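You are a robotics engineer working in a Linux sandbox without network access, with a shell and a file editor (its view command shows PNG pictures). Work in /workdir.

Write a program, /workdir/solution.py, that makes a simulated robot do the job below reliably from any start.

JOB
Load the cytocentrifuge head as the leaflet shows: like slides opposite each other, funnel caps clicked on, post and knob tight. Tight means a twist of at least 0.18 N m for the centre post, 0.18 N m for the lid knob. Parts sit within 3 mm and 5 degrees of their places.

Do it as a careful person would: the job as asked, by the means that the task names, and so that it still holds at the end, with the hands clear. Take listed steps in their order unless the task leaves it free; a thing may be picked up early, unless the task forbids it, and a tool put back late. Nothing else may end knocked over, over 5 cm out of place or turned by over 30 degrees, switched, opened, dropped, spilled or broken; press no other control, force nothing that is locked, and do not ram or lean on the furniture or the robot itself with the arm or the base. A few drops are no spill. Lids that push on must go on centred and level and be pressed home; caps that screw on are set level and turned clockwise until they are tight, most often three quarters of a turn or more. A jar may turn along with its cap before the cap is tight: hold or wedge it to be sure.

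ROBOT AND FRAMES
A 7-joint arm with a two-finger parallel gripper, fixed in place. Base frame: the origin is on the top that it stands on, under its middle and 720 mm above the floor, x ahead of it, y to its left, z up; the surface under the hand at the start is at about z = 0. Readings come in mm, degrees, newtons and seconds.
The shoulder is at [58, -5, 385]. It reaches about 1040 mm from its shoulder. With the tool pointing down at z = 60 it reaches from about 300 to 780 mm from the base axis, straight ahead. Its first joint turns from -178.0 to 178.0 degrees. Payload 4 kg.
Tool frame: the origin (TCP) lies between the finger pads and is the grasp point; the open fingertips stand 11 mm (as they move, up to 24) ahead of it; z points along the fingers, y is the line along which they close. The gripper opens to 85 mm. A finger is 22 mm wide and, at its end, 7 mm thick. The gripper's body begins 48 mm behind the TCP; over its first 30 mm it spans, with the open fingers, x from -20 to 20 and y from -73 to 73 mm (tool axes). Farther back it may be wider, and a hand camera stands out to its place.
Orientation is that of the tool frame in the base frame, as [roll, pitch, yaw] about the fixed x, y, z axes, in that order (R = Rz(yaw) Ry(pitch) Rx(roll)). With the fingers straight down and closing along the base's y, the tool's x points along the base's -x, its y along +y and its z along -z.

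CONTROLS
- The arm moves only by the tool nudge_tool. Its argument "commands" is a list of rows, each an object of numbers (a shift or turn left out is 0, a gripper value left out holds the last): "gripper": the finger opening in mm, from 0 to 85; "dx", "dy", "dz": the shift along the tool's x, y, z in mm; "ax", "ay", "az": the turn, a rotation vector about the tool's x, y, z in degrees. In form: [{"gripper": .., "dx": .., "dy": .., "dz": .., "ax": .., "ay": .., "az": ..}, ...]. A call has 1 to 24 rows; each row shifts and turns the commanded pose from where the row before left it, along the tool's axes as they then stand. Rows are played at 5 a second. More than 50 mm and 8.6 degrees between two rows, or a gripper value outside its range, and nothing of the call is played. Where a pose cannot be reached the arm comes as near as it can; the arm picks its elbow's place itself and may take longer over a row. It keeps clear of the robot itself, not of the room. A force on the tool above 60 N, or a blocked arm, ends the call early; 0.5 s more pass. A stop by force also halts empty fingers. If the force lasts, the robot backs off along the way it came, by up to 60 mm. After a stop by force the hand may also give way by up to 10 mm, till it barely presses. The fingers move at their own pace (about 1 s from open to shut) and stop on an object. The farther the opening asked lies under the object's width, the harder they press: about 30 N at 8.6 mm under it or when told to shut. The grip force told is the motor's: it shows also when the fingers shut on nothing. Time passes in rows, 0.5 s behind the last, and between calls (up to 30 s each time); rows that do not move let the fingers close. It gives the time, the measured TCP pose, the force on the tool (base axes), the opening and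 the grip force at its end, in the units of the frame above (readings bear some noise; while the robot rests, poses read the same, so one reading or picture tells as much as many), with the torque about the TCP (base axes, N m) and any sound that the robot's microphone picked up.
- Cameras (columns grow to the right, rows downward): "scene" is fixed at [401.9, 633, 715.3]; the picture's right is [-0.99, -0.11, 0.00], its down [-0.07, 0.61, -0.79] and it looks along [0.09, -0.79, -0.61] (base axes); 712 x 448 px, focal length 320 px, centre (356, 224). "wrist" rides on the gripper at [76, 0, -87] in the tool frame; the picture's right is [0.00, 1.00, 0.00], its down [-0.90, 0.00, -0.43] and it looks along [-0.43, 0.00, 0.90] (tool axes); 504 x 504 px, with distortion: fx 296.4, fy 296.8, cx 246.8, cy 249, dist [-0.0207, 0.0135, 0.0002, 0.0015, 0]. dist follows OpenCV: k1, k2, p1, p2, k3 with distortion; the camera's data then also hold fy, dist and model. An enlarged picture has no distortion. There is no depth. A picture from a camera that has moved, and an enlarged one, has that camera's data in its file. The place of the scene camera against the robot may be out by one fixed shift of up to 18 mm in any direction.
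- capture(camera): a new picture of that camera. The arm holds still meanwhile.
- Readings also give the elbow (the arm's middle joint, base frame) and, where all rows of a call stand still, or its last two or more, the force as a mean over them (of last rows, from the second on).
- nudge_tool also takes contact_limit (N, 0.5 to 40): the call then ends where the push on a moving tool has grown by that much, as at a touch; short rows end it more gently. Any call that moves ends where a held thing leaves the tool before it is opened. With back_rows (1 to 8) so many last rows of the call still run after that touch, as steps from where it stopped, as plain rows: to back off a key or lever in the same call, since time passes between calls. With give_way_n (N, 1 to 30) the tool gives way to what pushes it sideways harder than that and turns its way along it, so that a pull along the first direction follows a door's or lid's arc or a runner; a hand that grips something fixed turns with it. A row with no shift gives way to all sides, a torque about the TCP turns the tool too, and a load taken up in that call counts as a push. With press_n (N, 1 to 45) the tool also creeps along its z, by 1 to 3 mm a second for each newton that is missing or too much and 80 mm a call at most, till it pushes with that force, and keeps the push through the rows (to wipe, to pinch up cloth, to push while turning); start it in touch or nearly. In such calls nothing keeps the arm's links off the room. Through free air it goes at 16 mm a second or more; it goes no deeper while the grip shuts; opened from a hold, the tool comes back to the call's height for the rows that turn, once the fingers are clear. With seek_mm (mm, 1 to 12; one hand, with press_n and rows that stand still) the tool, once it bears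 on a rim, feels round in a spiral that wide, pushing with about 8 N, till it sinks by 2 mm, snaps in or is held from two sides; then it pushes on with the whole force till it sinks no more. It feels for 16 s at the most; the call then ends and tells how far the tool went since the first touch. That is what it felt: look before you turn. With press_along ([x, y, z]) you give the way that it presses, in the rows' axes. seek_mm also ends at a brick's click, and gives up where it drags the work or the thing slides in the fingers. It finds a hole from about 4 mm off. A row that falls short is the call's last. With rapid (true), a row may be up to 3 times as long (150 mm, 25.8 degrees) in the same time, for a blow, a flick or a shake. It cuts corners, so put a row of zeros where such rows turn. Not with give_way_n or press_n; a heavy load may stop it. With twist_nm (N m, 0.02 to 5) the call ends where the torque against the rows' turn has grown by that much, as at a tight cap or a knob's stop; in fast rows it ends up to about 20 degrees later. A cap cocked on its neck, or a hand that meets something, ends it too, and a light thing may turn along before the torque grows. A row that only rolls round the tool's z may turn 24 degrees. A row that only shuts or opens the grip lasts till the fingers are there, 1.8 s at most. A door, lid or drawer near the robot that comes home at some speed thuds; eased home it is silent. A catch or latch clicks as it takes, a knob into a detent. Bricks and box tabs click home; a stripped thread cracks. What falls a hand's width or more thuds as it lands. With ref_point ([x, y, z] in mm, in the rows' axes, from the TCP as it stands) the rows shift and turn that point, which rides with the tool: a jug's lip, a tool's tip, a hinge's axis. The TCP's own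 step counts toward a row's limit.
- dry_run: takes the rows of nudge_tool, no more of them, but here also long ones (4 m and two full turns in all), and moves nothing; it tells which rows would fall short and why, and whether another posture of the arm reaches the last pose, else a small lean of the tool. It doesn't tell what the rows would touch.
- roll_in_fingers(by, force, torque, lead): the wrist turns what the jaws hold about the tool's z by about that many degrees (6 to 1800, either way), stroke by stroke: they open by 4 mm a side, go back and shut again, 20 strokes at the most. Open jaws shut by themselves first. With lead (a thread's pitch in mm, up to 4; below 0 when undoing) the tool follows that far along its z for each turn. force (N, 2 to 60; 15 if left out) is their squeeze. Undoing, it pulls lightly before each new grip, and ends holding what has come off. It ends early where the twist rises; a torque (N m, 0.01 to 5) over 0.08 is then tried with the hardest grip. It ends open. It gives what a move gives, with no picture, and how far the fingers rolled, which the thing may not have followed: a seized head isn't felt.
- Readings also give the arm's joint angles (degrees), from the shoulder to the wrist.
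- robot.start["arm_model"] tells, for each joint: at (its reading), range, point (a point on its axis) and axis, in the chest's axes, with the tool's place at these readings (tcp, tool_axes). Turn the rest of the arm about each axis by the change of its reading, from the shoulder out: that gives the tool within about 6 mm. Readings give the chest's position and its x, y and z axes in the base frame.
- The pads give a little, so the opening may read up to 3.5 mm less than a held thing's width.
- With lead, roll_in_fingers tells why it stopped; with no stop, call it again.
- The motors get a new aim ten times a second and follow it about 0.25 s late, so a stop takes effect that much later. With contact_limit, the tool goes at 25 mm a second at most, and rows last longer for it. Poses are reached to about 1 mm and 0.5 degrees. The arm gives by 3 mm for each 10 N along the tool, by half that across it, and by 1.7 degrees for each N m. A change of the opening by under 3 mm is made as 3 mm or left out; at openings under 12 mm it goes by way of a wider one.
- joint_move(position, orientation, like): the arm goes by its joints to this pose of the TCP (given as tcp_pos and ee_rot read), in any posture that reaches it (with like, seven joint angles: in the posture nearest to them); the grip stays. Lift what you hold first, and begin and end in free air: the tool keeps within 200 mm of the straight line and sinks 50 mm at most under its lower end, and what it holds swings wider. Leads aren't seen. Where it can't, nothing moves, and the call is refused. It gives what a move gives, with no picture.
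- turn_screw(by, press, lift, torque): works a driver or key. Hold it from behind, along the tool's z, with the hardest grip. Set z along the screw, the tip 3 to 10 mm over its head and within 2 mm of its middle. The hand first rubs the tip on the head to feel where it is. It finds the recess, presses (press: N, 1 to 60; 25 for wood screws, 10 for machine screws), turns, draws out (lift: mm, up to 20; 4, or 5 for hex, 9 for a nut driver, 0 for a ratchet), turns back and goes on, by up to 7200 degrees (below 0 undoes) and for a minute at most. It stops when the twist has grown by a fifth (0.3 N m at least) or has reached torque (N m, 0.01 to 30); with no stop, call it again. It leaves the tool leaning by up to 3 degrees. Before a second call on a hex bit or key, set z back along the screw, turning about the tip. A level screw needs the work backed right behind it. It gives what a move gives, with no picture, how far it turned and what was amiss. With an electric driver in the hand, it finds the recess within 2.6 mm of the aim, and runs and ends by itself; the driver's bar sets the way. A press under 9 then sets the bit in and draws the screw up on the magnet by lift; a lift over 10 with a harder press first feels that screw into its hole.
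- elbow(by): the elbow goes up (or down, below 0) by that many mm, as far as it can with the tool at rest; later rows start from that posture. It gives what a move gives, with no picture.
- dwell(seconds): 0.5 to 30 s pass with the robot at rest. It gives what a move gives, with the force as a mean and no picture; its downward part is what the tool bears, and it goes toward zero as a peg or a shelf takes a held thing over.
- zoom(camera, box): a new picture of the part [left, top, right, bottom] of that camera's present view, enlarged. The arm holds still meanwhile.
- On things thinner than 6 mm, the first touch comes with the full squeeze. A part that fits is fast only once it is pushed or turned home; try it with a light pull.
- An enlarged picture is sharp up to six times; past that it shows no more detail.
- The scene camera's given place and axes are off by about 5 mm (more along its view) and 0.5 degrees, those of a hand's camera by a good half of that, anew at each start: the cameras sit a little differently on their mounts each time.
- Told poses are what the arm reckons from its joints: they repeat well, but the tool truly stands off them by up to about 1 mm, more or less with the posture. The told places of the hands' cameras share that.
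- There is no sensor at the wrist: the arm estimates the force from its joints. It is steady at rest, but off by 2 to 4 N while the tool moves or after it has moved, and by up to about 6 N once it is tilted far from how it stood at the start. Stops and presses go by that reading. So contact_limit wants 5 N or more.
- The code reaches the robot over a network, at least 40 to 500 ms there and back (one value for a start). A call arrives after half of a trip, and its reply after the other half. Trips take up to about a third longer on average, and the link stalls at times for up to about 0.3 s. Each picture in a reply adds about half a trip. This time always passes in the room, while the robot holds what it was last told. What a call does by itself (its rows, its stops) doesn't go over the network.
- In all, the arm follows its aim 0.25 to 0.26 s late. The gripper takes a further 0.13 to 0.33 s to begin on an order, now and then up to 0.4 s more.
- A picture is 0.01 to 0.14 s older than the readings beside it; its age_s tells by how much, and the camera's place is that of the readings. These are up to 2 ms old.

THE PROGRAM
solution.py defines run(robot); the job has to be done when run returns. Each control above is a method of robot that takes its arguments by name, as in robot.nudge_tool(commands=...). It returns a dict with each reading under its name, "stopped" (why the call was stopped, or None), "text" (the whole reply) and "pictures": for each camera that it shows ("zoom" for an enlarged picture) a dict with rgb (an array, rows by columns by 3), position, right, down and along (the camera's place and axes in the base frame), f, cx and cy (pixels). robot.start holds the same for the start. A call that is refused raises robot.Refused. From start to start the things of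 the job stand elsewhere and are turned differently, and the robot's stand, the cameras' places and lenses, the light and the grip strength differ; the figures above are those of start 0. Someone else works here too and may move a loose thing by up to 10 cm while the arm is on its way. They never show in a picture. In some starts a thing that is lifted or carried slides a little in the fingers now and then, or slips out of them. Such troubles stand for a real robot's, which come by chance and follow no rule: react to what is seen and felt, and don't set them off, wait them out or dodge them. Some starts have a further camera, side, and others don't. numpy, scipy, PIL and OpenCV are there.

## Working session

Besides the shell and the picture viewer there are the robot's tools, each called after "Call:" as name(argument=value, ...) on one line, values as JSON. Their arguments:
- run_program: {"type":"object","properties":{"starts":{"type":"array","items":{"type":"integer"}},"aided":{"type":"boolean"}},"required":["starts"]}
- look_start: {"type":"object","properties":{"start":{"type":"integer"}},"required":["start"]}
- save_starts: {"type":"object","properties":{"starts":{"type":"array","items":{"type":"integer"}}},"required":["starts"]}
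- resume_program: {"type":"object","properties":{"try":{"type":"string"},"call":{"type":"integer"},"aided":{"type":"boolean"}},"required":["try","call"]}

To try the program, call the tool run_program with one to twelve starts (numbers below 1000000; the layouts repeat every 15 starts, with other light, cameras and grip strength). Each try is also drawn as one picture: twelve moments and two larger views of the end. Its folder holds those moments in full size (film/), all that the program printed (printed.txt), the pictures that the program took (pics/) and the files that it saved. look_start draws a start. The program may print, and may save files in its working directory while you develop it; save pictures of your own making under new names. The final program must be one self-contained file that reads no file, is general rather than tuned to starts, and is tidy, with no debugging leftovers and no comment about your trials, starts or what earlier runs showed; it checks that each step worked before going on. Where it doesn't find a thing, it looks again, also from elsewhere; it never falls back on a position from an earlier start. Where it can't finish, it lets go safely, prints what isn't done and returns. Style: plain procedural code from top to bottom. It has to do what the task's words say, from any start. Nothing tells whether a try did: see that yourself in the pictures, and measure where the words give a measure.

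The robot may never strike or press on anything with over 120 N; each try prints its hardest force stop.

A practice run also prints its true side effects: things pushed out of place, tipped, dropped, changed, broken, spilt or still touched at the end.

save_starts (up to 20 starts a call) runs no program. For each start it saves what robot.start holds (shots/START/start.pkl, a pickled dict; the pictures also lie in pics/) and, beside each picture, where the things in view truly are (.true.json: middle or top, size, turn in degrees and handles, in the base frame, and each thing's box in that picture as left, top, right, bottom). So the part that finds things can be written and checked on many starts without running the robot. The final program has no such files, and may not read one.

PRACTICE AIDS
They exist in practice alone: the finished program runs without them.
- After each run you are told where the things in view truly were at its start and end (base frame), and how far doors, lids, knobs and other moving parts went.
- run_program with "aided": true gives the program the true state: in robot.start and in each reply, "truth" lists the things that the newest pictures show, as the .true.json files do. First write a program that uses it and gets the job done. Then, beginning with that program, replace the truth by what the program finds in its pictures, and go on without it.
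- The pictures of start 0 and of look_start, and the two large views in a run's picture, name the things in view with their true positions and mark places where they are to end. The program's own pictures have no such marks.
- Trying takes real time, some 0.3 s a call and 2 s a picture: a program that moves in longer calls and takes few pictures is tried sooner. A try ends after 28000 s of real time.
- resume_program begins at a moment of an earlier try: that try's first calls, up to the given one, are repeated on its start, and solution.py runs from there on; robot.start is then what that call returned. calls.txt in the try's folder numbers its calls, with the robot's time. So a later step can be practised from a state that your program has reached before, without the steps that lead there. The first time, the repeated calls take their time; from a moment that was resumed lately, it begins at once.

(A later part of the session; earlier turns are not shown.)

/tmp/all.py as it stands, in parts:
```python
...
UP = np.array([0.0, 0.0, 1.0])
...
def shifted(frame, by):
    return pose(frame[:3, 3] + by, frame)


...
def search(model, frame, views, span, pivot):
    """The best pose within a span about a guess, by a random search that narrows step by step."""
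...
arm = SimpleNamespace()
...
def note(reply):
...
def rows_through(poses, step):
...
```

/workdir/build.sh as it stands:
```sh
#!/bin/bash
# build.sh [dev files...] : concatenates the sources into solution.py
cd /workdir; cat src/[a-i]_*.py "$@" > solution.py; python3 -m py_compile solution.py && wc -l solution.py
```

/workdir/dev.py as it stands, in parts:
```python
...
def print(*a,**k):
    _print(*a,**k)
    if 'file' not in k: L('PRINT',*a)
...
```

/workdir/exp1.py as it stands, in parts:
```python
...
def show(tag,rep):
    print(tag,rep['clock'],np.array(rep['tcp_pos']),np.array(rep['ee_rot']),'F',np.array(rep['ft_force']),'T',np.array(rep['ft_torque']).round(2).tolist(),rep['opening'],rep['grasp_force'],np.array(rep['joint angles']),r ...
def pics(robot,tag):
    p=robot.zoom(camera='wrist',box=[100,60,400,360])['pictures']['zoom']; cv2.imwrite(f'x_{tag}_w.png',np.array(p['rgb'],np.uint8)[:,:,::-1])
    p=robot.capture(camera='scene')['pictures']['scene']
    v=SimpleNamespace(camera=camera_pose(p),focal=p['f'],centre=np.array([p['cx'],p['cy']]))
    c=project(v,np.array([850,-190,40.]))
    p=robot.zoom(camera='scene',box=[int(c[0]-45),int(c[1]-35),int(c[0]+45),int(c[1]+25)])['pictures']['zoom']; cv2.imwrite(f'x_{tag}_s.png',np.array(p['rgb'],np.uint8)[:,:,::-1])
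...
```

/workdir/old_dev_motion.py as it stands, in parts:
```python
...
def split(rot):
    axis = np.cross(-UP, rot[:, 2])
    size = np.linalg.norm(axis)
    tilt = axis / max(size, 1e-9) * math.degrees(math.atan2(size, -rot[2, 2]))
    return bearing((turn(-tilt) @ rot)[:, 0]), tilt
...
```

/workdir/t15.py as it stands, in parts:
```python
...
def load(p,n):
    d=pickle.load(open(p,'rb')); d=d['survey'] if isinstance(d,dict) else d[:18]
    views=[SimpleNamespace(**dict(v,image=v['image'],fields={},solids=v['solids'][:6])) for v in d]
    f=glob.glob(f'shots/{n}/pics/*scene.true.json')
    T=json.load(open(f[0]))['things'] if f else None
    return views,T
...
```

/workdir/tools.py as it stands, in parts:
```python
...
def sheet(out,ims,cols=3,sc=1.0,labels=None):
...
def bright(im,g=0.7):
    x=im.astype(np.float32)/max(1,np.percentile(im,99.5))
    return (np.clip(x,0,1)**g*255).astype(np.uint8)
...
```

```bash
cd /workdir && sed -n '/^226 /,/^229 /p' runs/021_start29/log.txt | cut -c1-200; for r in 18 26; do echo == $r; grep -B4 -m1 "PRINT the clip" runs/021_start$r/log.txt | cut -c1-170; grep THINGS runs/021_start$r/log.txt | head -2| sed 's/.*THINGS//' | tr ';' '\n' | grep clip | tr '\n' ';'; echo; done
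cat > t19.py <<'EOF'
import re,glob,numpy as np,collections,json
# confirmations: measure_loose fits made from high poses
S=collections.defaultdict(list)
for run in sorted(glob.glob('runs/021_*')+glob.glob('runs/017_*')):
    L=open(run+'/log.txt').read().split('\n'); z=0; cur=None; rows=[]
    for l in L:
        m=re.search(r'nudge_tool.*?t\d+/\d+ \[ *([-\d.]+) +([-\d.]+) +([-\d.]+) *\]',l)
        if m: z=float(m[3]); cur=None
        m=re.search(r'FIT (\d+) measure_loose (\w+) ([\d.]+) .* at \[ *([-\d.]+) +([-\d.]+)',l)
        if m and z>260:
            if cur is None: cur=[m[2],0,0,0,m[1]]; rows.append(cur)
            if float(m[3])>cur[1]: cur[1:4]=float(m[3]),float(m[4]),float(m[5])
    st=int(run.split('start')[1])%15
    tr=json.load(open(f'shots/{st}/pics/000_scene.true.json'))['things']
    for k,s,x,y,n in rows:
        d=min([np.hypot(t['centre'][0]-x,t['centre'][1]-y) for t in tr if k in t['name'].split()[-1]] or [0])
        S[k,'true' if d<18 or k in('cap','post','knob') else 'false'].append(s)
for k in sorted(S): print(k,len(S[k]),np.sort(S[k])[:14] if k[1]=='true' else np.sort(S[k])[::-1][:14])
EOF
python3 t19.py
```

```text
226   FIT 75 measure_hold funnel 0.90 d [ 0.6 -1.6 -1.2] [-0.  -0.   1.3] at [ 568.2 -101.   108.6] y-136.7 tilt0.2
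226   FIT 76 insert clip 0.97 d [-0.3 -0.4  0. ] [0.  0.  0.1] at [ 571.1 -102.6   18. ] y-137.9 tilt0.0
227 nudge_tool 3  t582/1151 [558.5 -88.6 153.1] F [-0.6  0.2 -0.1] Tz -0.08 op 21.8 33.6 J [ -7  49  13  82 -19  61 -22] 
228 nudge_tool 24 {'contact_limit': 9} t584/1160 [557.5 -87.2 143.1] F [-2.6  1.5  0. ] Tz -0.06 op 21.8 33.8 J [ -7  50  12  82 -19  60 -21] stopped in row 10: the force on the tool changed by as muc
228   LOWERED funnel [-0.7 -2.  39.7] [-0.3  0.2  0.4]
229 nudge_tool 6  t586/1166 [559.3 -89.8 189.9] F [-2.4 -0.1 -0.6] Tz -0.21 op 21.8 33.8 J [ -7  46  14  80 -18  66 -23] 
== 18
154   FIT 54 stands_in clip 0.97 d [ 0.1  0.4 -0.2] [0.  0.  0.2] at [631.4 -36.3  19.1] y-134.4 tilt0.0
155 nudge_tool 18  t442/884 [351.  331.2 115.7] F [ 0.8 -0.7  0.4] Tz 0.03 op 52.1 0.0 J [ 45  42  -5 108   7  30 -13] 
156   FIT 55 measure_loose clip 0.38 d [-3.5 -5.6  0. ] [ 0.   0.  -3.4] at [358.2 332.9   4. ] y128.6 tilt0.0
156   FIT 56 measure_loose clip 0.40 d [4.2 5.5 0. ] [0.  0.  4.2] at [358.7 332.3   4. ] y-43.8 tilt0.0
156 PRINT the clip is not where it was
 clip[535. 212.] y131 0.97; clip[441. 317.] y132 0.95; clip[488. 265.] y131 0.91; clip[352. 332.] y132 0.78; clip[396. 370.] y132 0.71;
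== 26
124   FIT 49 stands_in clip 0.97 d [ 0.3  0.3 -0.2] [0. 0. 0.] at [509.3  42.7  18.1] y45.8 tilt0.0
125 nudge_tool 18  t364/710 [ 449.5 -333.   116.7] F [-1.5 -1.7  1.8] Tz 0.22 op 52.1 0.1 J [-48  49 -12  92  14  41  77] 
126   FIT 50 measure_loose clip 0.28 d [9.7 7.5 0. ] [0.  0.  6.3] at [ 435.4 -331.8    4. ] y144.0 tilt0.0
126   FIT 51 measure_loose clip 0.20 d [-2.2 -2.7  0. ] [0.  0.  4.9] at [ 444.3 -333.2    4. ] y-37.4 tilt0.0
126 PRINT the clip is not where it was
 clip[533. 220.] y139 0.82; clip[428. 314.] y139 0.82; clip[481. 267.] y139 0.70; clip[ 448. -333.] y138 0.64; clip[427. 312.] y139 0.91; clip[481. 267.] y139 0.78; clip[377. 360.] y139 0.64;
('cap', 'true') 18 [0.33 0.35 0.86 0.86 0.9  0.9  0.9  0.95 0.95 0.95 0.95 0.95 0.95 0.95]
('clip', 'false') 7 [0.6  0.6  0.47 0.47 0.46 0.44 0.37]
('clip', 'true') 39 [0.9  0.9  0.94 0.94 0.95 0.95 0.95 0.95 0.96 0.96 0.96 0.96 0.96 0.96]
('funnel', 'false') 260 [0.82 0.7  0.7  0.68 0.67 0.65 0.65 0.63 0.63 0.62 0.61 0.6  0.59 0.59]
('funnel', 'true') 35 [0.37 0.42 0.53 0.9  0.94 0.94 0.97 0.97 0.97 0.97 0.97 0.97 0.97 0.97]
('lid', 'false') 4 [0.4  0.31 0.   0.  ]
('lid', 'true') 37 [0.73 0.76 0.77 0.77 0.78 0.79 0.8  0.8  0.8  0.8  0.8  0.8  0.81 0.82]
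('plate', 'true') 17 [0.88 0.88 0.9  0.9  0.91 0.91 0.92 0.92 0.92 0.92 0.92 0.93 0.93 0.93]
('post', 'true') 20 [0.79 0.79 0.85 0.85 0.85 0.85 0.85 0.86 0.86 0.86 0.88 0.89 0.89 0.89]
('slide', 'false') 9 [1.   1.   1.   1.   1.   1.   1.   0.61 0.41]
('slide', 'true') 23 [0.82 0.82 0.88 0.95 0.95 0.95 1.   1.   1.   1.   1.   1.   1.   1.  ]
```

```bash
cd /workdir && python3 - <<'EOF'
s=open('exp1.py').read()
s=s[:s.index('def pics(')]+'''
def shot(robot,tag,box=(150,60,350,260)):
    p=robot.zoom(camera='wrist',box=list(box))['pictures']['zoom']; cv2.imwrite(f'x_{tag}.png',np.array(p['rgb'],np.uint8)[:,:,::-1]); pickle.dump(p,open(f'x_{tag}.pkl','wb'))
def run(robot):
    arm.robot, arm.part, arm.hold, arm.heard = robot, None, None, ""
    note(robot.start); show('start',robot.start); arm.aim=arm.tool
    shot(robot,'0',(190,120,310,240))
    for i in range(1,8):
        rows=rows_through([shifted(arm.aim,-1.5*UP)],2)+[{'dz':0.}]*2
        rep=robot.nudge_tool(commands=rows); show(i,rep); shot(robot,str(i),(190,120,310,240))
'''
open('exp3.py','w').write(s)
EOF
./build.sh exp3.py
```

```text
1376 solution.py
```

Call:
resume_program(try="021_start29", call=227)

```text
start 29: the program ran to its end; ended at 592 s after 15 calls; force stops 0; side effects: cy funnel2 is still touched; picture: runs/022_start29/film.png
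truly, at the start (base frame, mm): rotor bowl middle [523.0, -51.0, 26.0], turned 132.0 degrees; carrier plate middle [316.0, 92.0, 16.0], turned 133.0 degrees; slide clip middle [496.0, 177.0, 33.0], turned 133.0 degrees; cell slide middle [450.0, 135.0, 42.0], turned 133.0 degrees; sample funnel middle [905.0, -230.0, 37.0], turned 134.0 degrees; slide clip middle [448.0, 228.0, 33.0], turned 133.0 degrees; cell slide middle [355.0, 238.0, 42.0], turned 133.0 degrees; sample funnel middle [857.0, -179.0, 37.0], turned 134.0 degrees; slide clip middle [401.0, 280.0, 33.0], turned 133.0 degrees; cell slide middle [403.0, 186.0, 42.0], turned 133.0 degrees; sample funnel middle [809.0, -128.0, 37.0], turned 134.0 degrees; slide clip middle [353.0, 331.0, 33.0], turned 133.0 degrees; cell slide middle [308.0, 289.0, 42.0], turned 133.0 degrees; sample funnel middle [761.0, -78.0, 37.0], turned 134.0 degrees; rotor lid middle [727.0, -310.0, 52.0], turned 134.0 degrees; funnel cap middle [693.0, -129.0, 10.0], turned 134.0 degrees
truly, at the end (base frame, mm): rotor bowl middle [523.0, -51.0, 26.0], turned 132.0 degrees; carrier plate middle [524.0, -50.0, 24.0], turned 132.0 degrees; slide clip middle [478.0, 2.0, 47.0], turned 42.0 degrees; cell slide middle [577.0, -109.0, 62.0], turned -138.0 degrees; sample funnel middle [905.0, -230.0, 37.0], turned 134.0 degrees; slide clip middle [472.0, -97.0, 47.0], turned 132.0 degrees; cell slide middle [468.0, -99.0, 62.0], turned 131.0 degrees; sample funnel middle [857.0, -179.0, 37.0], turned 134.0 degrees; slide clip middle [573.0, -105.0, 48.0], turned -138.0 degrees; cell slide middle [476.0, 5.0, 62.0], turned 42.0 degrees; sample funnel middle [564.0, -93.0, 101.0], turned -139.0 degrees; slide clip middle [576.0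, -4.0, 47.0], turned -49.0 degrees; cell slide middle [579.0, -1.0, 62.0], turned -49.0 degrees; sample funnel middle [761.0, -78.0, 37.0], turned 134.0 degrees; rotor lid middle [727.0, -310.0, 52.0], turned 134.0 degrees; funnel cap middle [693.0, -129.0, 10.0], turned 134.0 degrees
start 581.8 [558.5 -88.7 153.1] [-179.8   11.9  -49. ] F [-0.6  0.2 -0.1] T [-0.06, -0.12, -0.08] 21.8 33.5 [ -7.3  49.3  12.9  81.8 -18.6  61.1 -21.7] None
1 583.2 [558.8 -88.7 152.2] [-179.8   11.9  -49. ] F [-0.8 -0.4  0.2] T [0.02, -0.17, -0.07] 21.8 33.4 [ -7.3  49.4  12.8  81.8 -18.7  61.  -21.7] None
2 584.7 [558.8 -88.8 150.3] [-179.8   11.9  -49. ] F [-0.4 -0.1  0.2] T [0.03, -0.16, -0.06] 21.8 33.6 [ -7.3  49.6  12.8  81.9 -18.7  60.8 -21.6] None
3 586.2 [558.6 -88.7 148.9] [-179.8   11.9  -49. ] F [-0.2  0.1  0.3] T [0.0, -0.12, -0.04] 21.8 34.6 [ -7.3  49.7  12.8  81.9 -18.7  60.6 -21.6] None
4 587.6 [558.7 -88.7 148.1] [-179.8   11.8  -49. ] F [-0.3  0.   2.6] T [-0.04, -0.1, -0.05] 21.8 33.6 [ -7.3  49.8  12.8  82.  -18.7  60.5 -21.6] None
5 589.1 [559.  -88.9 148. ] [-179.9   11.8  -49. ] F [-0.6 -0.1  4.1] T [-0.08, -0.08, -0.05] 21.8 34.7 [ -7.2  49.8  12.8  81.9 -18.7  60.5 -21.7] None
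6 590.6 [558.9 -88.4 146.9] [-179.7   11.7  -49. ] F [-0.5  0.5  5.4] T [-0.01, -0.13, -0.07] 21.8 33.7 [ -7.2  49.8  12.7  82.1 -18.8  60.2 -21.6] None
7 592.1 [559.  -88.  145.3] [-179.7   11.7  -48.9] F [-0.2  0.2  4.7] T [0.08, -0.17, -0.07] 21.8 33.6 [ -7.3  49.9  12.7  82.3 -18.9  59.9 -21.5] None
```

```bash
cd /workdir && python3 -c "
import cv2
from tools import sheet,bright
ims=[bright(cv2.imread(f'runs/022_start29/x_{t}.png')[:,:,::-1]) for t in '034567']
sheet('a',ims,3,1,labels=list('034567'))"
```

```text
(no output)
```

View /workdir/v/a.png

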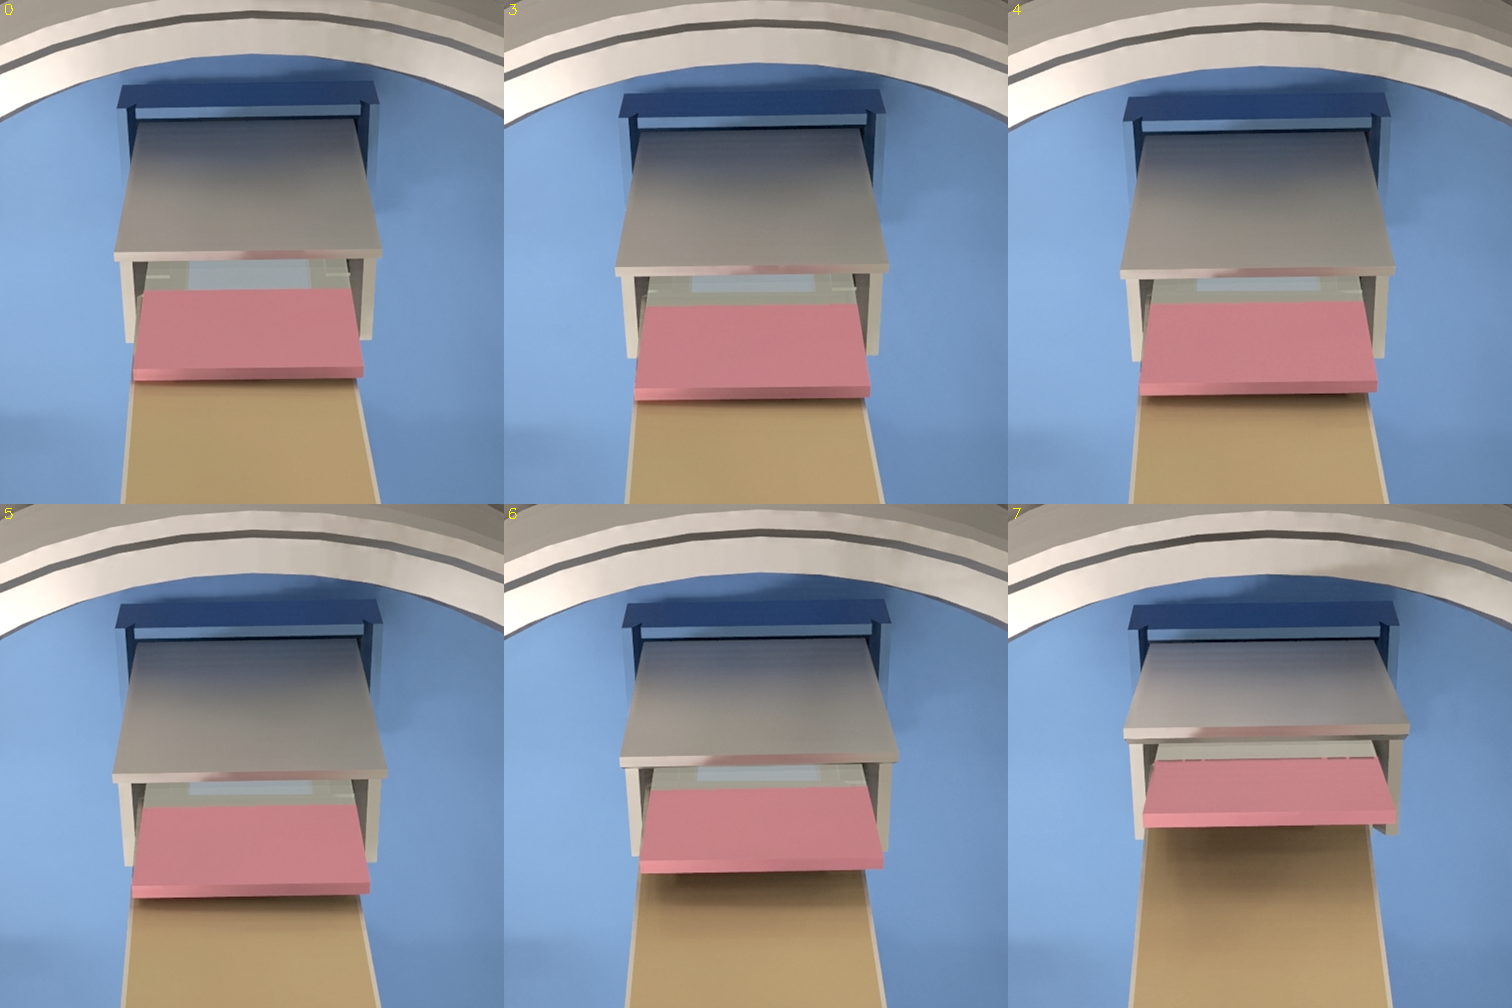

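```bash
cd /workdir && ls && wc -l src/*.py && cat src/a_head.py src/b_shapes.py src/c_vision.py
```

```text
__pycache__
build.sh
dev.py
devv.py
edit.py
exp1.py
exp2.py
exp3.py
fs.py
lib0.py
mont.py
o1.txt
o2.txt
old_dev_motion.py
pfit.py
pics
runs
shots
solution.py
src
src_v1
src_v2
start0
t1.py
t10.py
t11.py
t12.py
t13.py
t14.py
t15.py
t16.py
t17.py
t18.py
t19.py
t2.py
t3.py
t4.py
t5.py
t6.py
t7.py
t8.py
t9.py
tools.py
v
x1.py
x2.py
   84 src/a_head.py
  120 src/b_shapes.py
  203 src/c_vision.py
  205 src/d_motion.py
  168 src/e_finding.py
  100 src/f_planning.py
  294 src/g_handling.py
  168 src/h_job.py
   18 src/i_run.py
 1360 total
"""Loads the cytocentrifuge head in the leaflet's order: carrier plate, centre post, clips, slides,
funnels, caps, lid, knob.

Each part is found by matching an edge model to pictures of the hand camera, is measured again in
the fingers, and is lowered into its measured seat with a limit on the force. Lengths are in mm,
angles in degrees, and a pose is a 4 x 4 matrix.
"""
import itertools
import math
from types import SimpleNamespace

import cv2
import numpy as np
from scipy.ndimage import gaussian_filter1d
from scipy.optimize import least_squares
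from scipy.spatial import ConvexHull
from scipy.spatial.transform import Rotation

UP = np.array([0.0, 0.0, 1.0])


class Trouble(Exception):
    """A step that could not be done."""


# ---------------------------------------------------------------- poses

def turn(vector):
    return Rotation.from_rotvec(np.asarray(vector, float), degrees=True).as_matrix()


def rotvec(rot):
    return Rotation.from_matrix(rot[:3, :3]).as_rotvec(degrees=True)


def pose(place=(0, 0, 0), rot=None):
    result = np.eye(4)
    result[:3, 3] = place
    if rot is not None:
        result[:3, :3] = rot[:3, :3]
    return result


def upright(place, yaw=0.0):
    return pose(place, turn([0, 0, yaw]))


def shifted(frame, by):
    return pose(frame[:3, 3] + by, frame)


def inverse(frame):
    return pose(-frame[:3, :3].T @ frame[:3, 3], frame[:3, :3].T)


def apply(frame, points):
    return np.asarray(points, float) @ frame[:3, :3].T + frame[:3, 3]


def heading(yaw):
    return np.array([math.cos(math.radians(yaw)), math.sin(math.radians(yaw)), 0.0])


def bearing(vector):
    return math.degrees(math.atan2(vector[1], vector[0]))


def yaw_of(frame):
    return bearing(frame[:3, 0])


def tilt_of(frame):
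    return math.degrees(math.acos(min(1.0, abs(frame[2, 2]))))


def wrap(angle, period=360.0):
    return (angle + period / 2) % period - period / 2


def apart(a, b):
    """Level distance between two poses."""
    return float(np.linalg.norm(a[:2, 3] - b[:2, 3]))


# ---------------------------------------------------------------- edge models
# A shape has straight edges, rings (x, y, z, radius), drums (x, y, z0, radius0, z1, radius1) whose
# outline depends on the view, and convex solids that hide what lies behind them.

def shape(lines=(), rings=(), drums=(), solids=()):
    return SimpleNamespace(lines=list(lines), rings=list(rings), drums=list(drums), solids=list(solids))


def joined(*shapes):
    return shape(*(sum((getattr(s, key) for s in shapes), []) for key in ("lines", "rings", "drums", "solids")))


def planes_of(corners):
    return np.unique(ConvexHull(corners).equations.round(5), axis=0)


def block(corners):
    corners = np.array(corners, float)
    planes = planes_of(corners)
    on = np.abs(corners @ planes[:, :3].T + planes[:, 3]) < 0.01
    lines = [corners[[i, j]] for i in range(len(corners)) for j in range(i) if (on[i] & on[j]).sum() >= 2]
    return shape(lines, solids=[planes])


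def box(xs, ys, zs):
    return block([(x, y, z) for x in xs for y in ys for z in zs])


def wall_along_x(xs, section):
    return block([(x, y, z) for x in xs for y, z in section])


def wall_along_y(ys, section):
    return block([(x, y, z) for y in ys for x, z in section])


def drum(z0, r0, z1, r1, y=0.0, rims=(True, True)):
    ends = ((z0, r0), (z1, r1))
    corners = [np.array([0, y, z]) + r * heading(a) for z, r in ends for a in range(0, 360, 20)]
    rings = [(0, y, z, r) for (z, r), sharp in zip(ends, rims) if sharp]
    return shape(rings=rings, drums=[(0, y, z0, r0, z1, r1)], solids=[planes_of(corners)])


def moved_solids(solids, frame):
    back = inverse(frame)
    return [planes @ back for planes in solids]


def moved(model, frame):
    """The shape in another upright frame."""
    rings = [(*apply(frame, ring[:3]), ring[3]) for ring in model.rings]
    drums = [(*apply(frame, (x, y, z0)), r0, z1 + frame[2, 3], r1) for x, y, z0, r0, z1, r1 in model.drums]
    return shape([apply(frame, line) for line in model.lines], rings, drums, moved_solids(model.solids, frame))


def with_twin(model):
    """The shape and its mirror image in x."""
    flip = np.diag([-1.0, 1.0, 1.0, 1.0])
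    return joined(model, moved(model, flip))


def square(half, z):
    corners = np.array([(half, half, z), (-half, half, z), (-half, -half, z), (half, -half, z)])
    return shape([corners[[i, i - 1]] for i in range(4)])


def points_of(model, step=7.0):
    """Points all along a shape's edges."""
    circles = model.rings + [(x, y, z, r) for x, y, z0, r0, z1, r1 in model.drums
                             for z, r in np.linspace((z0, r0), (z1, r1), int((z1 - z0) / step) + 2)]
    return np.concatenate([np.linspace(a, b, int(np.linalg.norm(b - a) / step) + 2) for a, b in model.lines]
                          + [[(x, y, z) + r * heading(a) for a in range(0, 360, 20)] for x, y, z, r in circles])


# Every part has its origin at the middle of its foot. Clip, slide and funnel have y towards their back.
HUB = joined(block([(x * h, y * h, z) for h, z in ((8, 12), (8, 29), (6, 33)) for x in (-1, 1) for y in (-1, 1)]),
             drum(33, 4, 50.5, 4, rims=(False, False)), shape(rings=[(0, 0, 52, 3)]))
RIM = shape(rings=[(0, 0, 40.5, 100.4), (0, 0, 40.5, 97.9), (0, 0, 32.5, 89.8)])
BOWL = joined(HUB, RIM)
BOWL_WALL = joined(*[moved(box((-14, 14), (90, 101), (0, 41)), upright((0, 0, 0), a)) for a in range(0, 360, 15)])
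POCKET = joined(with_twin(wall_along_y((-11.4, 11.4), [(17.4, 0), (20.4, 0), (20.4, 12), (18.9, 12), (17.4, 9.5)])),
                *[wall_along_x((-17.4, 17.4), [(s * 8.4, 0), (s * 11.4, 0), (s * 11.4, 12), (s * 9.9, 12), (s * 8.4, 9.5)])
                  for s in (-1, 1)])
POCKETS = [upright(70 * heading(a + 90) + 6 * UP, a) for a in (0, 90, 180, 270)]
PLATE = joined(drum(0, 86, 6, 86, rims=(False, True)), drum(6, 23.7, 24, 23.7, rims=(False, True)), square(8.3, 24),
               *[moved(POCKET, seat) for seat in POCKETS])
POST = joined(drum(0, 13.9, 6, 13.9), drum(6, 11.9, 36, 11.9, rims=(False, False)),
              drum(38, 12.8, 62, 12.8, rims=(False, False)), drum(62, 11.8, 69, 11.8, rims=(False, True)),
              drum(69, 3.85, 103.5, 3.85, rims=(False, False)), shape(rings=[(0, 0, 25, 12), (0, 0, 105.3, 3)]))
CLIP = joined(wall_along_x((-17, 17), [(5, 0), (8, 0), (8, 58), (6.8, 58), (5, 54)]),
              with_twin(wall_along_y((-8, 5), [(13.6, 0), (17, 0), (17, 52), (15.4, 52), (13.6, 48)])),
              with_twin(wall_along_x((9, 13.6), [(-8, 0), (-3.7, 0), (-3.7, 48), (-5.6, 52), (-8, 52)])),
              box((-13.6, 13.6), (-8, 5), (0, 6)))
SLIDE = joined(box((-13, 13), (-0.6, 0.6), (0, 76)),
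               shape([np.array([(-13, y, 56), (13, y, 56)]) for y in (-0.6, 0.6)]))
CUP_Y = -19.1
FUNNEL = joined(box((-13, 13), (-1.7, 1.7), (0, 54)), drum(50, 11, 66, 11, CUP_Y, (False, True)),
                drum(14.5, 5.1, 50, 11, CUP_Y, (False, False)), shape(rings=[(0, CUP_Y, 66, 8.9)]),
                shape(solids=box((-5, 5), (CUP_Y, -1.8), (16, 26)).solids))
CAP = joined(drum(0, 13.8, 10.5, 13.8, rims=(True, False)), shape(rings=[(0, 0, 11.6, 13.4)]))
KNOB = joined(drum(5.5, 17, 20.5, 17, rims=(True, False)), shape(rings=[(0, 0, 21.7, 16.7)]))
LID = joined(drum(77, 19, 95, 19), shape(rings=[(0, 0, 95, 4.7), (0, 0, 8, 96), (0, 0, 12, 96.3)]))
PEDESTAL = joined(box((-150, 130), (-135, 215), (75, 106)), moved(drum(0, 55, 400, 55), pose((60, 0, 0))))
CAMERA_HOUSING = box((40, 108), (-18, 18), (-125, -81))


def fingertip(opening):
    """How far the fingertips stand ahead of the TCP."""
    return 24 - 13 * (min(opening, 85) / 85) ** 2.4


def hand_shape(opening):
    tip, gap = fingertip(opening), opening / 2
    pad = box((gap, gap + 7), (-11, 11), (tip - 38, tip))
    link = block([(x, y, z) for y in (-15, 15)
                  for x, z in ((gap + 7, tip - 13), (gap + 17, tip - 18), (gap + 2, tip - 40), (60 + gap / 3, -48), (12, -60))])
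    fingers = moved(with_twin(joined(pad, link)), upright((0, 0, 0), 90))
    return joined(fingers, box((-20, 20), (-70, 70), (-78, -48)), box((-66, 40), (-40, 40), (-150, -78)))


# ---------------------------------------------------------------- matching a shape to pictures
# A view holds a picture without distortion, its camera's pose (x right, y down, z along) and the
# solids that stand in its way.

def project(view, points):
    local = (points - view.camera[:3, 3]) @ view.camera[:3, :3]
    return local[..., :2] / np.maximum(local[..., 2:], 1.0) * view.focal + view.centre


def unproject(view, pixels, z):
    """Where the rays through these pixels meet the level z."""
    flat = (np.asarray(pixels, float) - view.centre) / view.focal
    rays = np.concatenate([flat, np.ones_like(flat[..., :1])], -1) @ view.camera[:3, :3].T
    return view.camera[:3, 3] + rays * ((z - view.camera[2, 3]) / np.minimum(rays[..., 2:], -1e-3))


def inside(view, pixels, margin=0):
    height, width = view.image.shape[:2]
    return ((pixels >= margin) & (pixels <= np.array([width, height]) - 1 - margin)).all(-1)


def hidden(points, eye, solids):
    result = np.zeros(points.shape[:-1], bool)
    for planes in solids:
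        start = points @ planes[:, :3].T + planes[:, 3] + 0.06
        slope = (eye - points) @ planes[:, :3].T
        crossing = -start / np.where(np.abs(slope) < 1e-9, 1e-9, slope)
        enter = np.where(slope <= -1e-9, crossing, 0).max(-1).clip(0)
        leave = np.where(slope > -1e-9, crossing, 1).min(-1).clip(None, 1)
        result |= enter < leave
    return result


def outline(model, frame, view, length=22, samples=8):
    """The shape's edges that a view shows, in pieces of about that many pixels: (piece, sample, xyz)."""
    eye = apply(inverse(frame), view.camera[:3, 3])
    step = length * np.linalg.norm(eye - 30 * UP) / view.focal
    lines = list(model.lines)
    for x, y, z0, r0, z1, r1 in model.drums:
        to_eye = eye - (x, y, z0)
        cosine = (r0 + (r1 - r0) / (z1 - z0) * to_eye[2]) / max(np.linalg.norm(to_eye[:2]), 1e-6)
        for side in (-1, 1) if abs(cosine) < 0.9 else ():
            out = heading(bearing(to_eye) + side * math.degrees(math.acos(cosine)))
            lines.append(np.array([(x, y, z0) + r0 * out, (x, y, z1) + r1 * out]))
    pieces = [np.zeros((0, samples, 3))]
    for a, b in lines:
        count = max(1, round(np.linalg.norm(b - a) / step))
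        share = (np.arange(count * samples) + 1.5) / (count * samples + 2)
        pieces.append((a + share[:, None] * (b - a)).reshape(count, samples, 3))
    straight = np.concatenate(pieces)
    touching = sum((straight @ planes[:, :3].T + planes[:, 3]).max(-1).mean(-1) < 0.02 for planes in model.solids)
    pieces = [straight[np.broadcast_to(touching < 2, len(straight))]]
    for x, y, z, radius in model.rings:
        count = max(6, round(2 * math.pi * radius / step))
        angle = np.arange(count * samples) * 2 * math.pi / (count * samples)
        ring = np.stack([x + radius * np.cos(angle), y + radius * np.sin(angle), np.full_like(angle, z)], -1)
        pieces.append(ring.reshape(count, samples, 3))
    pieces = np.concatenate(pieces)
    pixels = project(view, apply(frame, pieces))
    keep = inside(view, pixels, 3).all(1) & (np.linalg.norm(pixels[:, -1] - pixels[:, 0], axis=-1) > length / 5)
    pieces = pieces[keep]
    solids = model.solids + moved_solids(view.solids, inverse(frame))
    return pieces[~hidden(pieces[:, [0, samples // 2, -1]], eye, solids).any(1)]


def edge_field(view, blur):
    """Edge directions as the cosine and sine of twice the angle, near 1 in size on any clear edge."""
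    if not view.fields:
        smooth = cv2.GaussianBlur(view.image.astype(np.float32), (0, 0), 1.1)
        gx, gy = cv2.Sobel(smooth, -1, 1, 0), cv2.Sobel(smooth, -1, 0, 1)
        energy = (gx * gx + gy * gy).sum(-1)
        field = np.dstack([(gx * gx - gy * gy).sum(-1), (2 * gx * gy).sum(-1)])
        view.fields[0] = (field / (energy + 6 * np.median(energy[::2, ::2]) + 1e-3)[..., None]).astype(np.float16)
    if blur not in view.fields:
        view.fields[blur] = cv2.GaussianBlur(view.fields[0].astype(np.float32), (0, 0), blur).astype(np.float16)
    return view.fields[blur]


def agreement(view, pieces, rots, places, blur):
    """For each trial pose: how well the picture's edges run along the pieces."""
    if len(pieces) == 0:
        return np.zeros(len(rots))
    height, width = view.image.shape[:2]
    axes = view.camera[:3, :3].T
    to_camera = np.dstack([axes @ rots, (places - view.camera[:3, 3]) @ axes.T]).astype(np.float32)
    ends = np.vstack([np.concatenate([pieces[:, 0], pieces[:, -1]]).T, np.ones(2 * len(pieces))]).astype(np.float32)
    x, y, z = (to_camera[:, axis] @ ends for axis in range(3))
    scale = np.float32(view.focal) / np.maximum(z, 1)
    (u0, u1), (v0, v1) = np.hsplit(x * scale, 2), np.hsplit(y * scale, 2)
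    column = ((u0 + u1) / 2 + float(view.centre[0])).round().astype(int)
    row = ((v0 + v1) / 2 + float(view.centre[1])).round().astype(int)
    seen = (column >= 0) & (column < width) & (row >= 0) & (row < height)
    field = edge_field(view, blur).reshape(-1, 2).take((row * width + column) * seen, axis=0).astype(np.float32)
    du, dv = u1 - u0, v1 - v0
    value = (field[..., 0] * (dv * dv - du * du) - field[..., 1] * 2 * du * dv) / (du * du + dv * dv + 1e-9)
    return (value * seen).sum(1)


def varied(frame, changes, pivot):
    """Rotations and places of a pose after changes (shift, turn about a pivot), all in its own axes."""
    rots = frame[:3, :3] @ turn(changes[:, 3:])
    return rots, apply(frame, changes[:, :3] + pivot) - rots @ pivot


def changed(frame, change, pivot):
    rots, places = varied(frame, np.array([change]), pivot)
    return pose(places[0], rots[0])


def search(model, frame, views, span, pivot):
    """The best pose within a span about a guess, by a random search that narrows step by step."""
    random = np.random.default_rng(0)
    outlines = [outline(model, frame, view, 12, 2) for view in views]
    outlines = [pieces[random.permutation(len(pieces))[:170]] for pieces in outlines]
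    changes = random.uniform(-1, 1, (3000, 6)) * span
    changes[:500] *= 0.3
    for blur, spread, count in ((4, 0.12, 50), (2.5, 0.06, 25), (1.5, 0.03, 10), (1, 0.015, 4), (1, 0, 1)):
        rots, places = varied(frame, changes, pivot)
        score = sum(agreement(view, pieces, rots, places, blur) for view, pieces in zip(views, outlines))
        best = changes[np.argsort(-score)[:count]]
        changes = np.vstack([best, best[np.arange(1000) % count] + random.normal(0, spread, (1000, 6)) * span])
        changes = changes.clip(-1.3 * span, 1.3 * span)
    return changed(frame, best[0], pivot)


def find_edges(view, points, window):
    """For each piece: its normal, its middle, the offset of the edge found near it, and a weight."""
    pixels = project(view, points)
    along = pixels[:, -1] - pixels[:, 0]
    normal = along[:, ::-1] * (1, -1) / np.linalg.norm(along, axis=1, keepdims=True)
    offsets = np.arange(-window - 4, window + 5)
    grid = (pixels[:, :, None] + normal[:, None, None] * offsets[:, None]).astype(np.float32)
    strips = cv2.remap(view.image.astype(np.float32), grid.reshape(len(points), -1, 2), None, cv2.INTER_LINEAR,
                       borderMode=cv2.BORDER_REPLICATE).reshape(len(points), -1, len(offsets), 3)
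    slope = np.linalg.norm(gaussian_filter1d(strips.mean(1), 1.0, axis=1, order=1), axis=-1)
    before, here, after = slope[:, 3:-5], slope[:, 4:-4], slope[:, 5:-3]
    floor = np.percentile(slope, 25) * 2.5 + 0.15
    strength = np.where((here > before) & (here >= after) & (here > floor), here / (here + 2 * floor), 0)
    pick = (strength * np.exp(-(offsets[4:-4] / window) ** 2)).argmax(1)
    rows = np.arange(len(points))
    a, b, c = before[rows, pick], here[rows, pick], after[rows, pick]
    offset = offsets[4:-4][pick] + (0.5 * (a - c) / np.minimum(a - 2 * b + c, -1e-6)).clip(-0.5, 0.5)
    return normal, pixels.mean(1), offset, strength[rows, pick]


def matches(model, frame, view, window):
    pieces = outline(model, frame, view)
    if len(pieces) == 0:
        return None
    normal, middle, offset, weight = find_edges(view, apply(frame, pieces), window)
    return SimpleNamespace(view=view, points=pieces.mean(1), normal=normal, offset=offset, weight=weight,
                           goal=project(view, apply(frame, pieces.mean(1))) + normal * offset[:, None])


def misses(match, frame, view):
    return ((project(view, apply(frame, match.points)) - match.goal) * match.normal).sum(1) * match.weight


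def share_seen(model, frame, views):
    """The share of the shape's visible edges that the pictures confirm."""
    found = [m for m in (matches(model, frame, view, 3) for view in views) if m]
    hits = sum(int(((np.abs(m.offset) < 1.6) & (m.weight > 0)).sum()) for m in found)
    return hits / max(12, sum(len(m.offset) for m in found))


def fit(model, guess, views, span, pivot=(0, 0, 0)):
    """The pose of a shape near a guess, and the share of its edges seen there.

    The span gives how far the guess may be off: along and about the shape's own x, y and z."""
    span, pivot = np.array(span, float), np.array(pivot, float)
    frame = search(model, guess, views, span, pivot)
    back = inverse(guess) @ frame
    change = np.concatenate([apply(back, pivot) - pivot, rotvec(back)])
    free = span > 0

    def frame_at(values):
        change[free] = values
        return changed(guess, change, pivot)

    def residuals(values):
        trial = frame_at(values)
        return np.concatenate([misses(m, trial, m.view) for m in found] + [values / span[free]])

    for window in (5, 3, 3):
        found = [m for m in (matches(model, frame, view, window) for view in views) if m]
        start = change[free].copy()
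        bounds = (start - 0.35 * span[free], start + 0.35 * span[free])
        frame = frame_at(least_squares(residuals, start, bounds=bounds, loss="soft_l1", f_scale=0.4).x)
    return frame, share_seen(model, frame, views)


def mount_error_from(sights, frame):
    """How the camera truly sits, and the pose of one upright thing, from its matches in several views."""
    def unpack(values):
        return pose(values[:3], turn(values[3:6])), frame @ upright(values[6:9], values[9])

    def residuals(values):
        error, trial = unpack(values)
        for match in sights:
            match.view.camera = match.view.told @ error
        return np.concatenate([misses(m, trial, m.view) for m in sights] + [values / (3, 3, 3, 0.4, 0.4, 0.4, 50, 50, 0.1, 50)])

    return unpack(least_squares(residuals, np.zeros(10), loss="soft_l1", f_scale=1.5).x)
```

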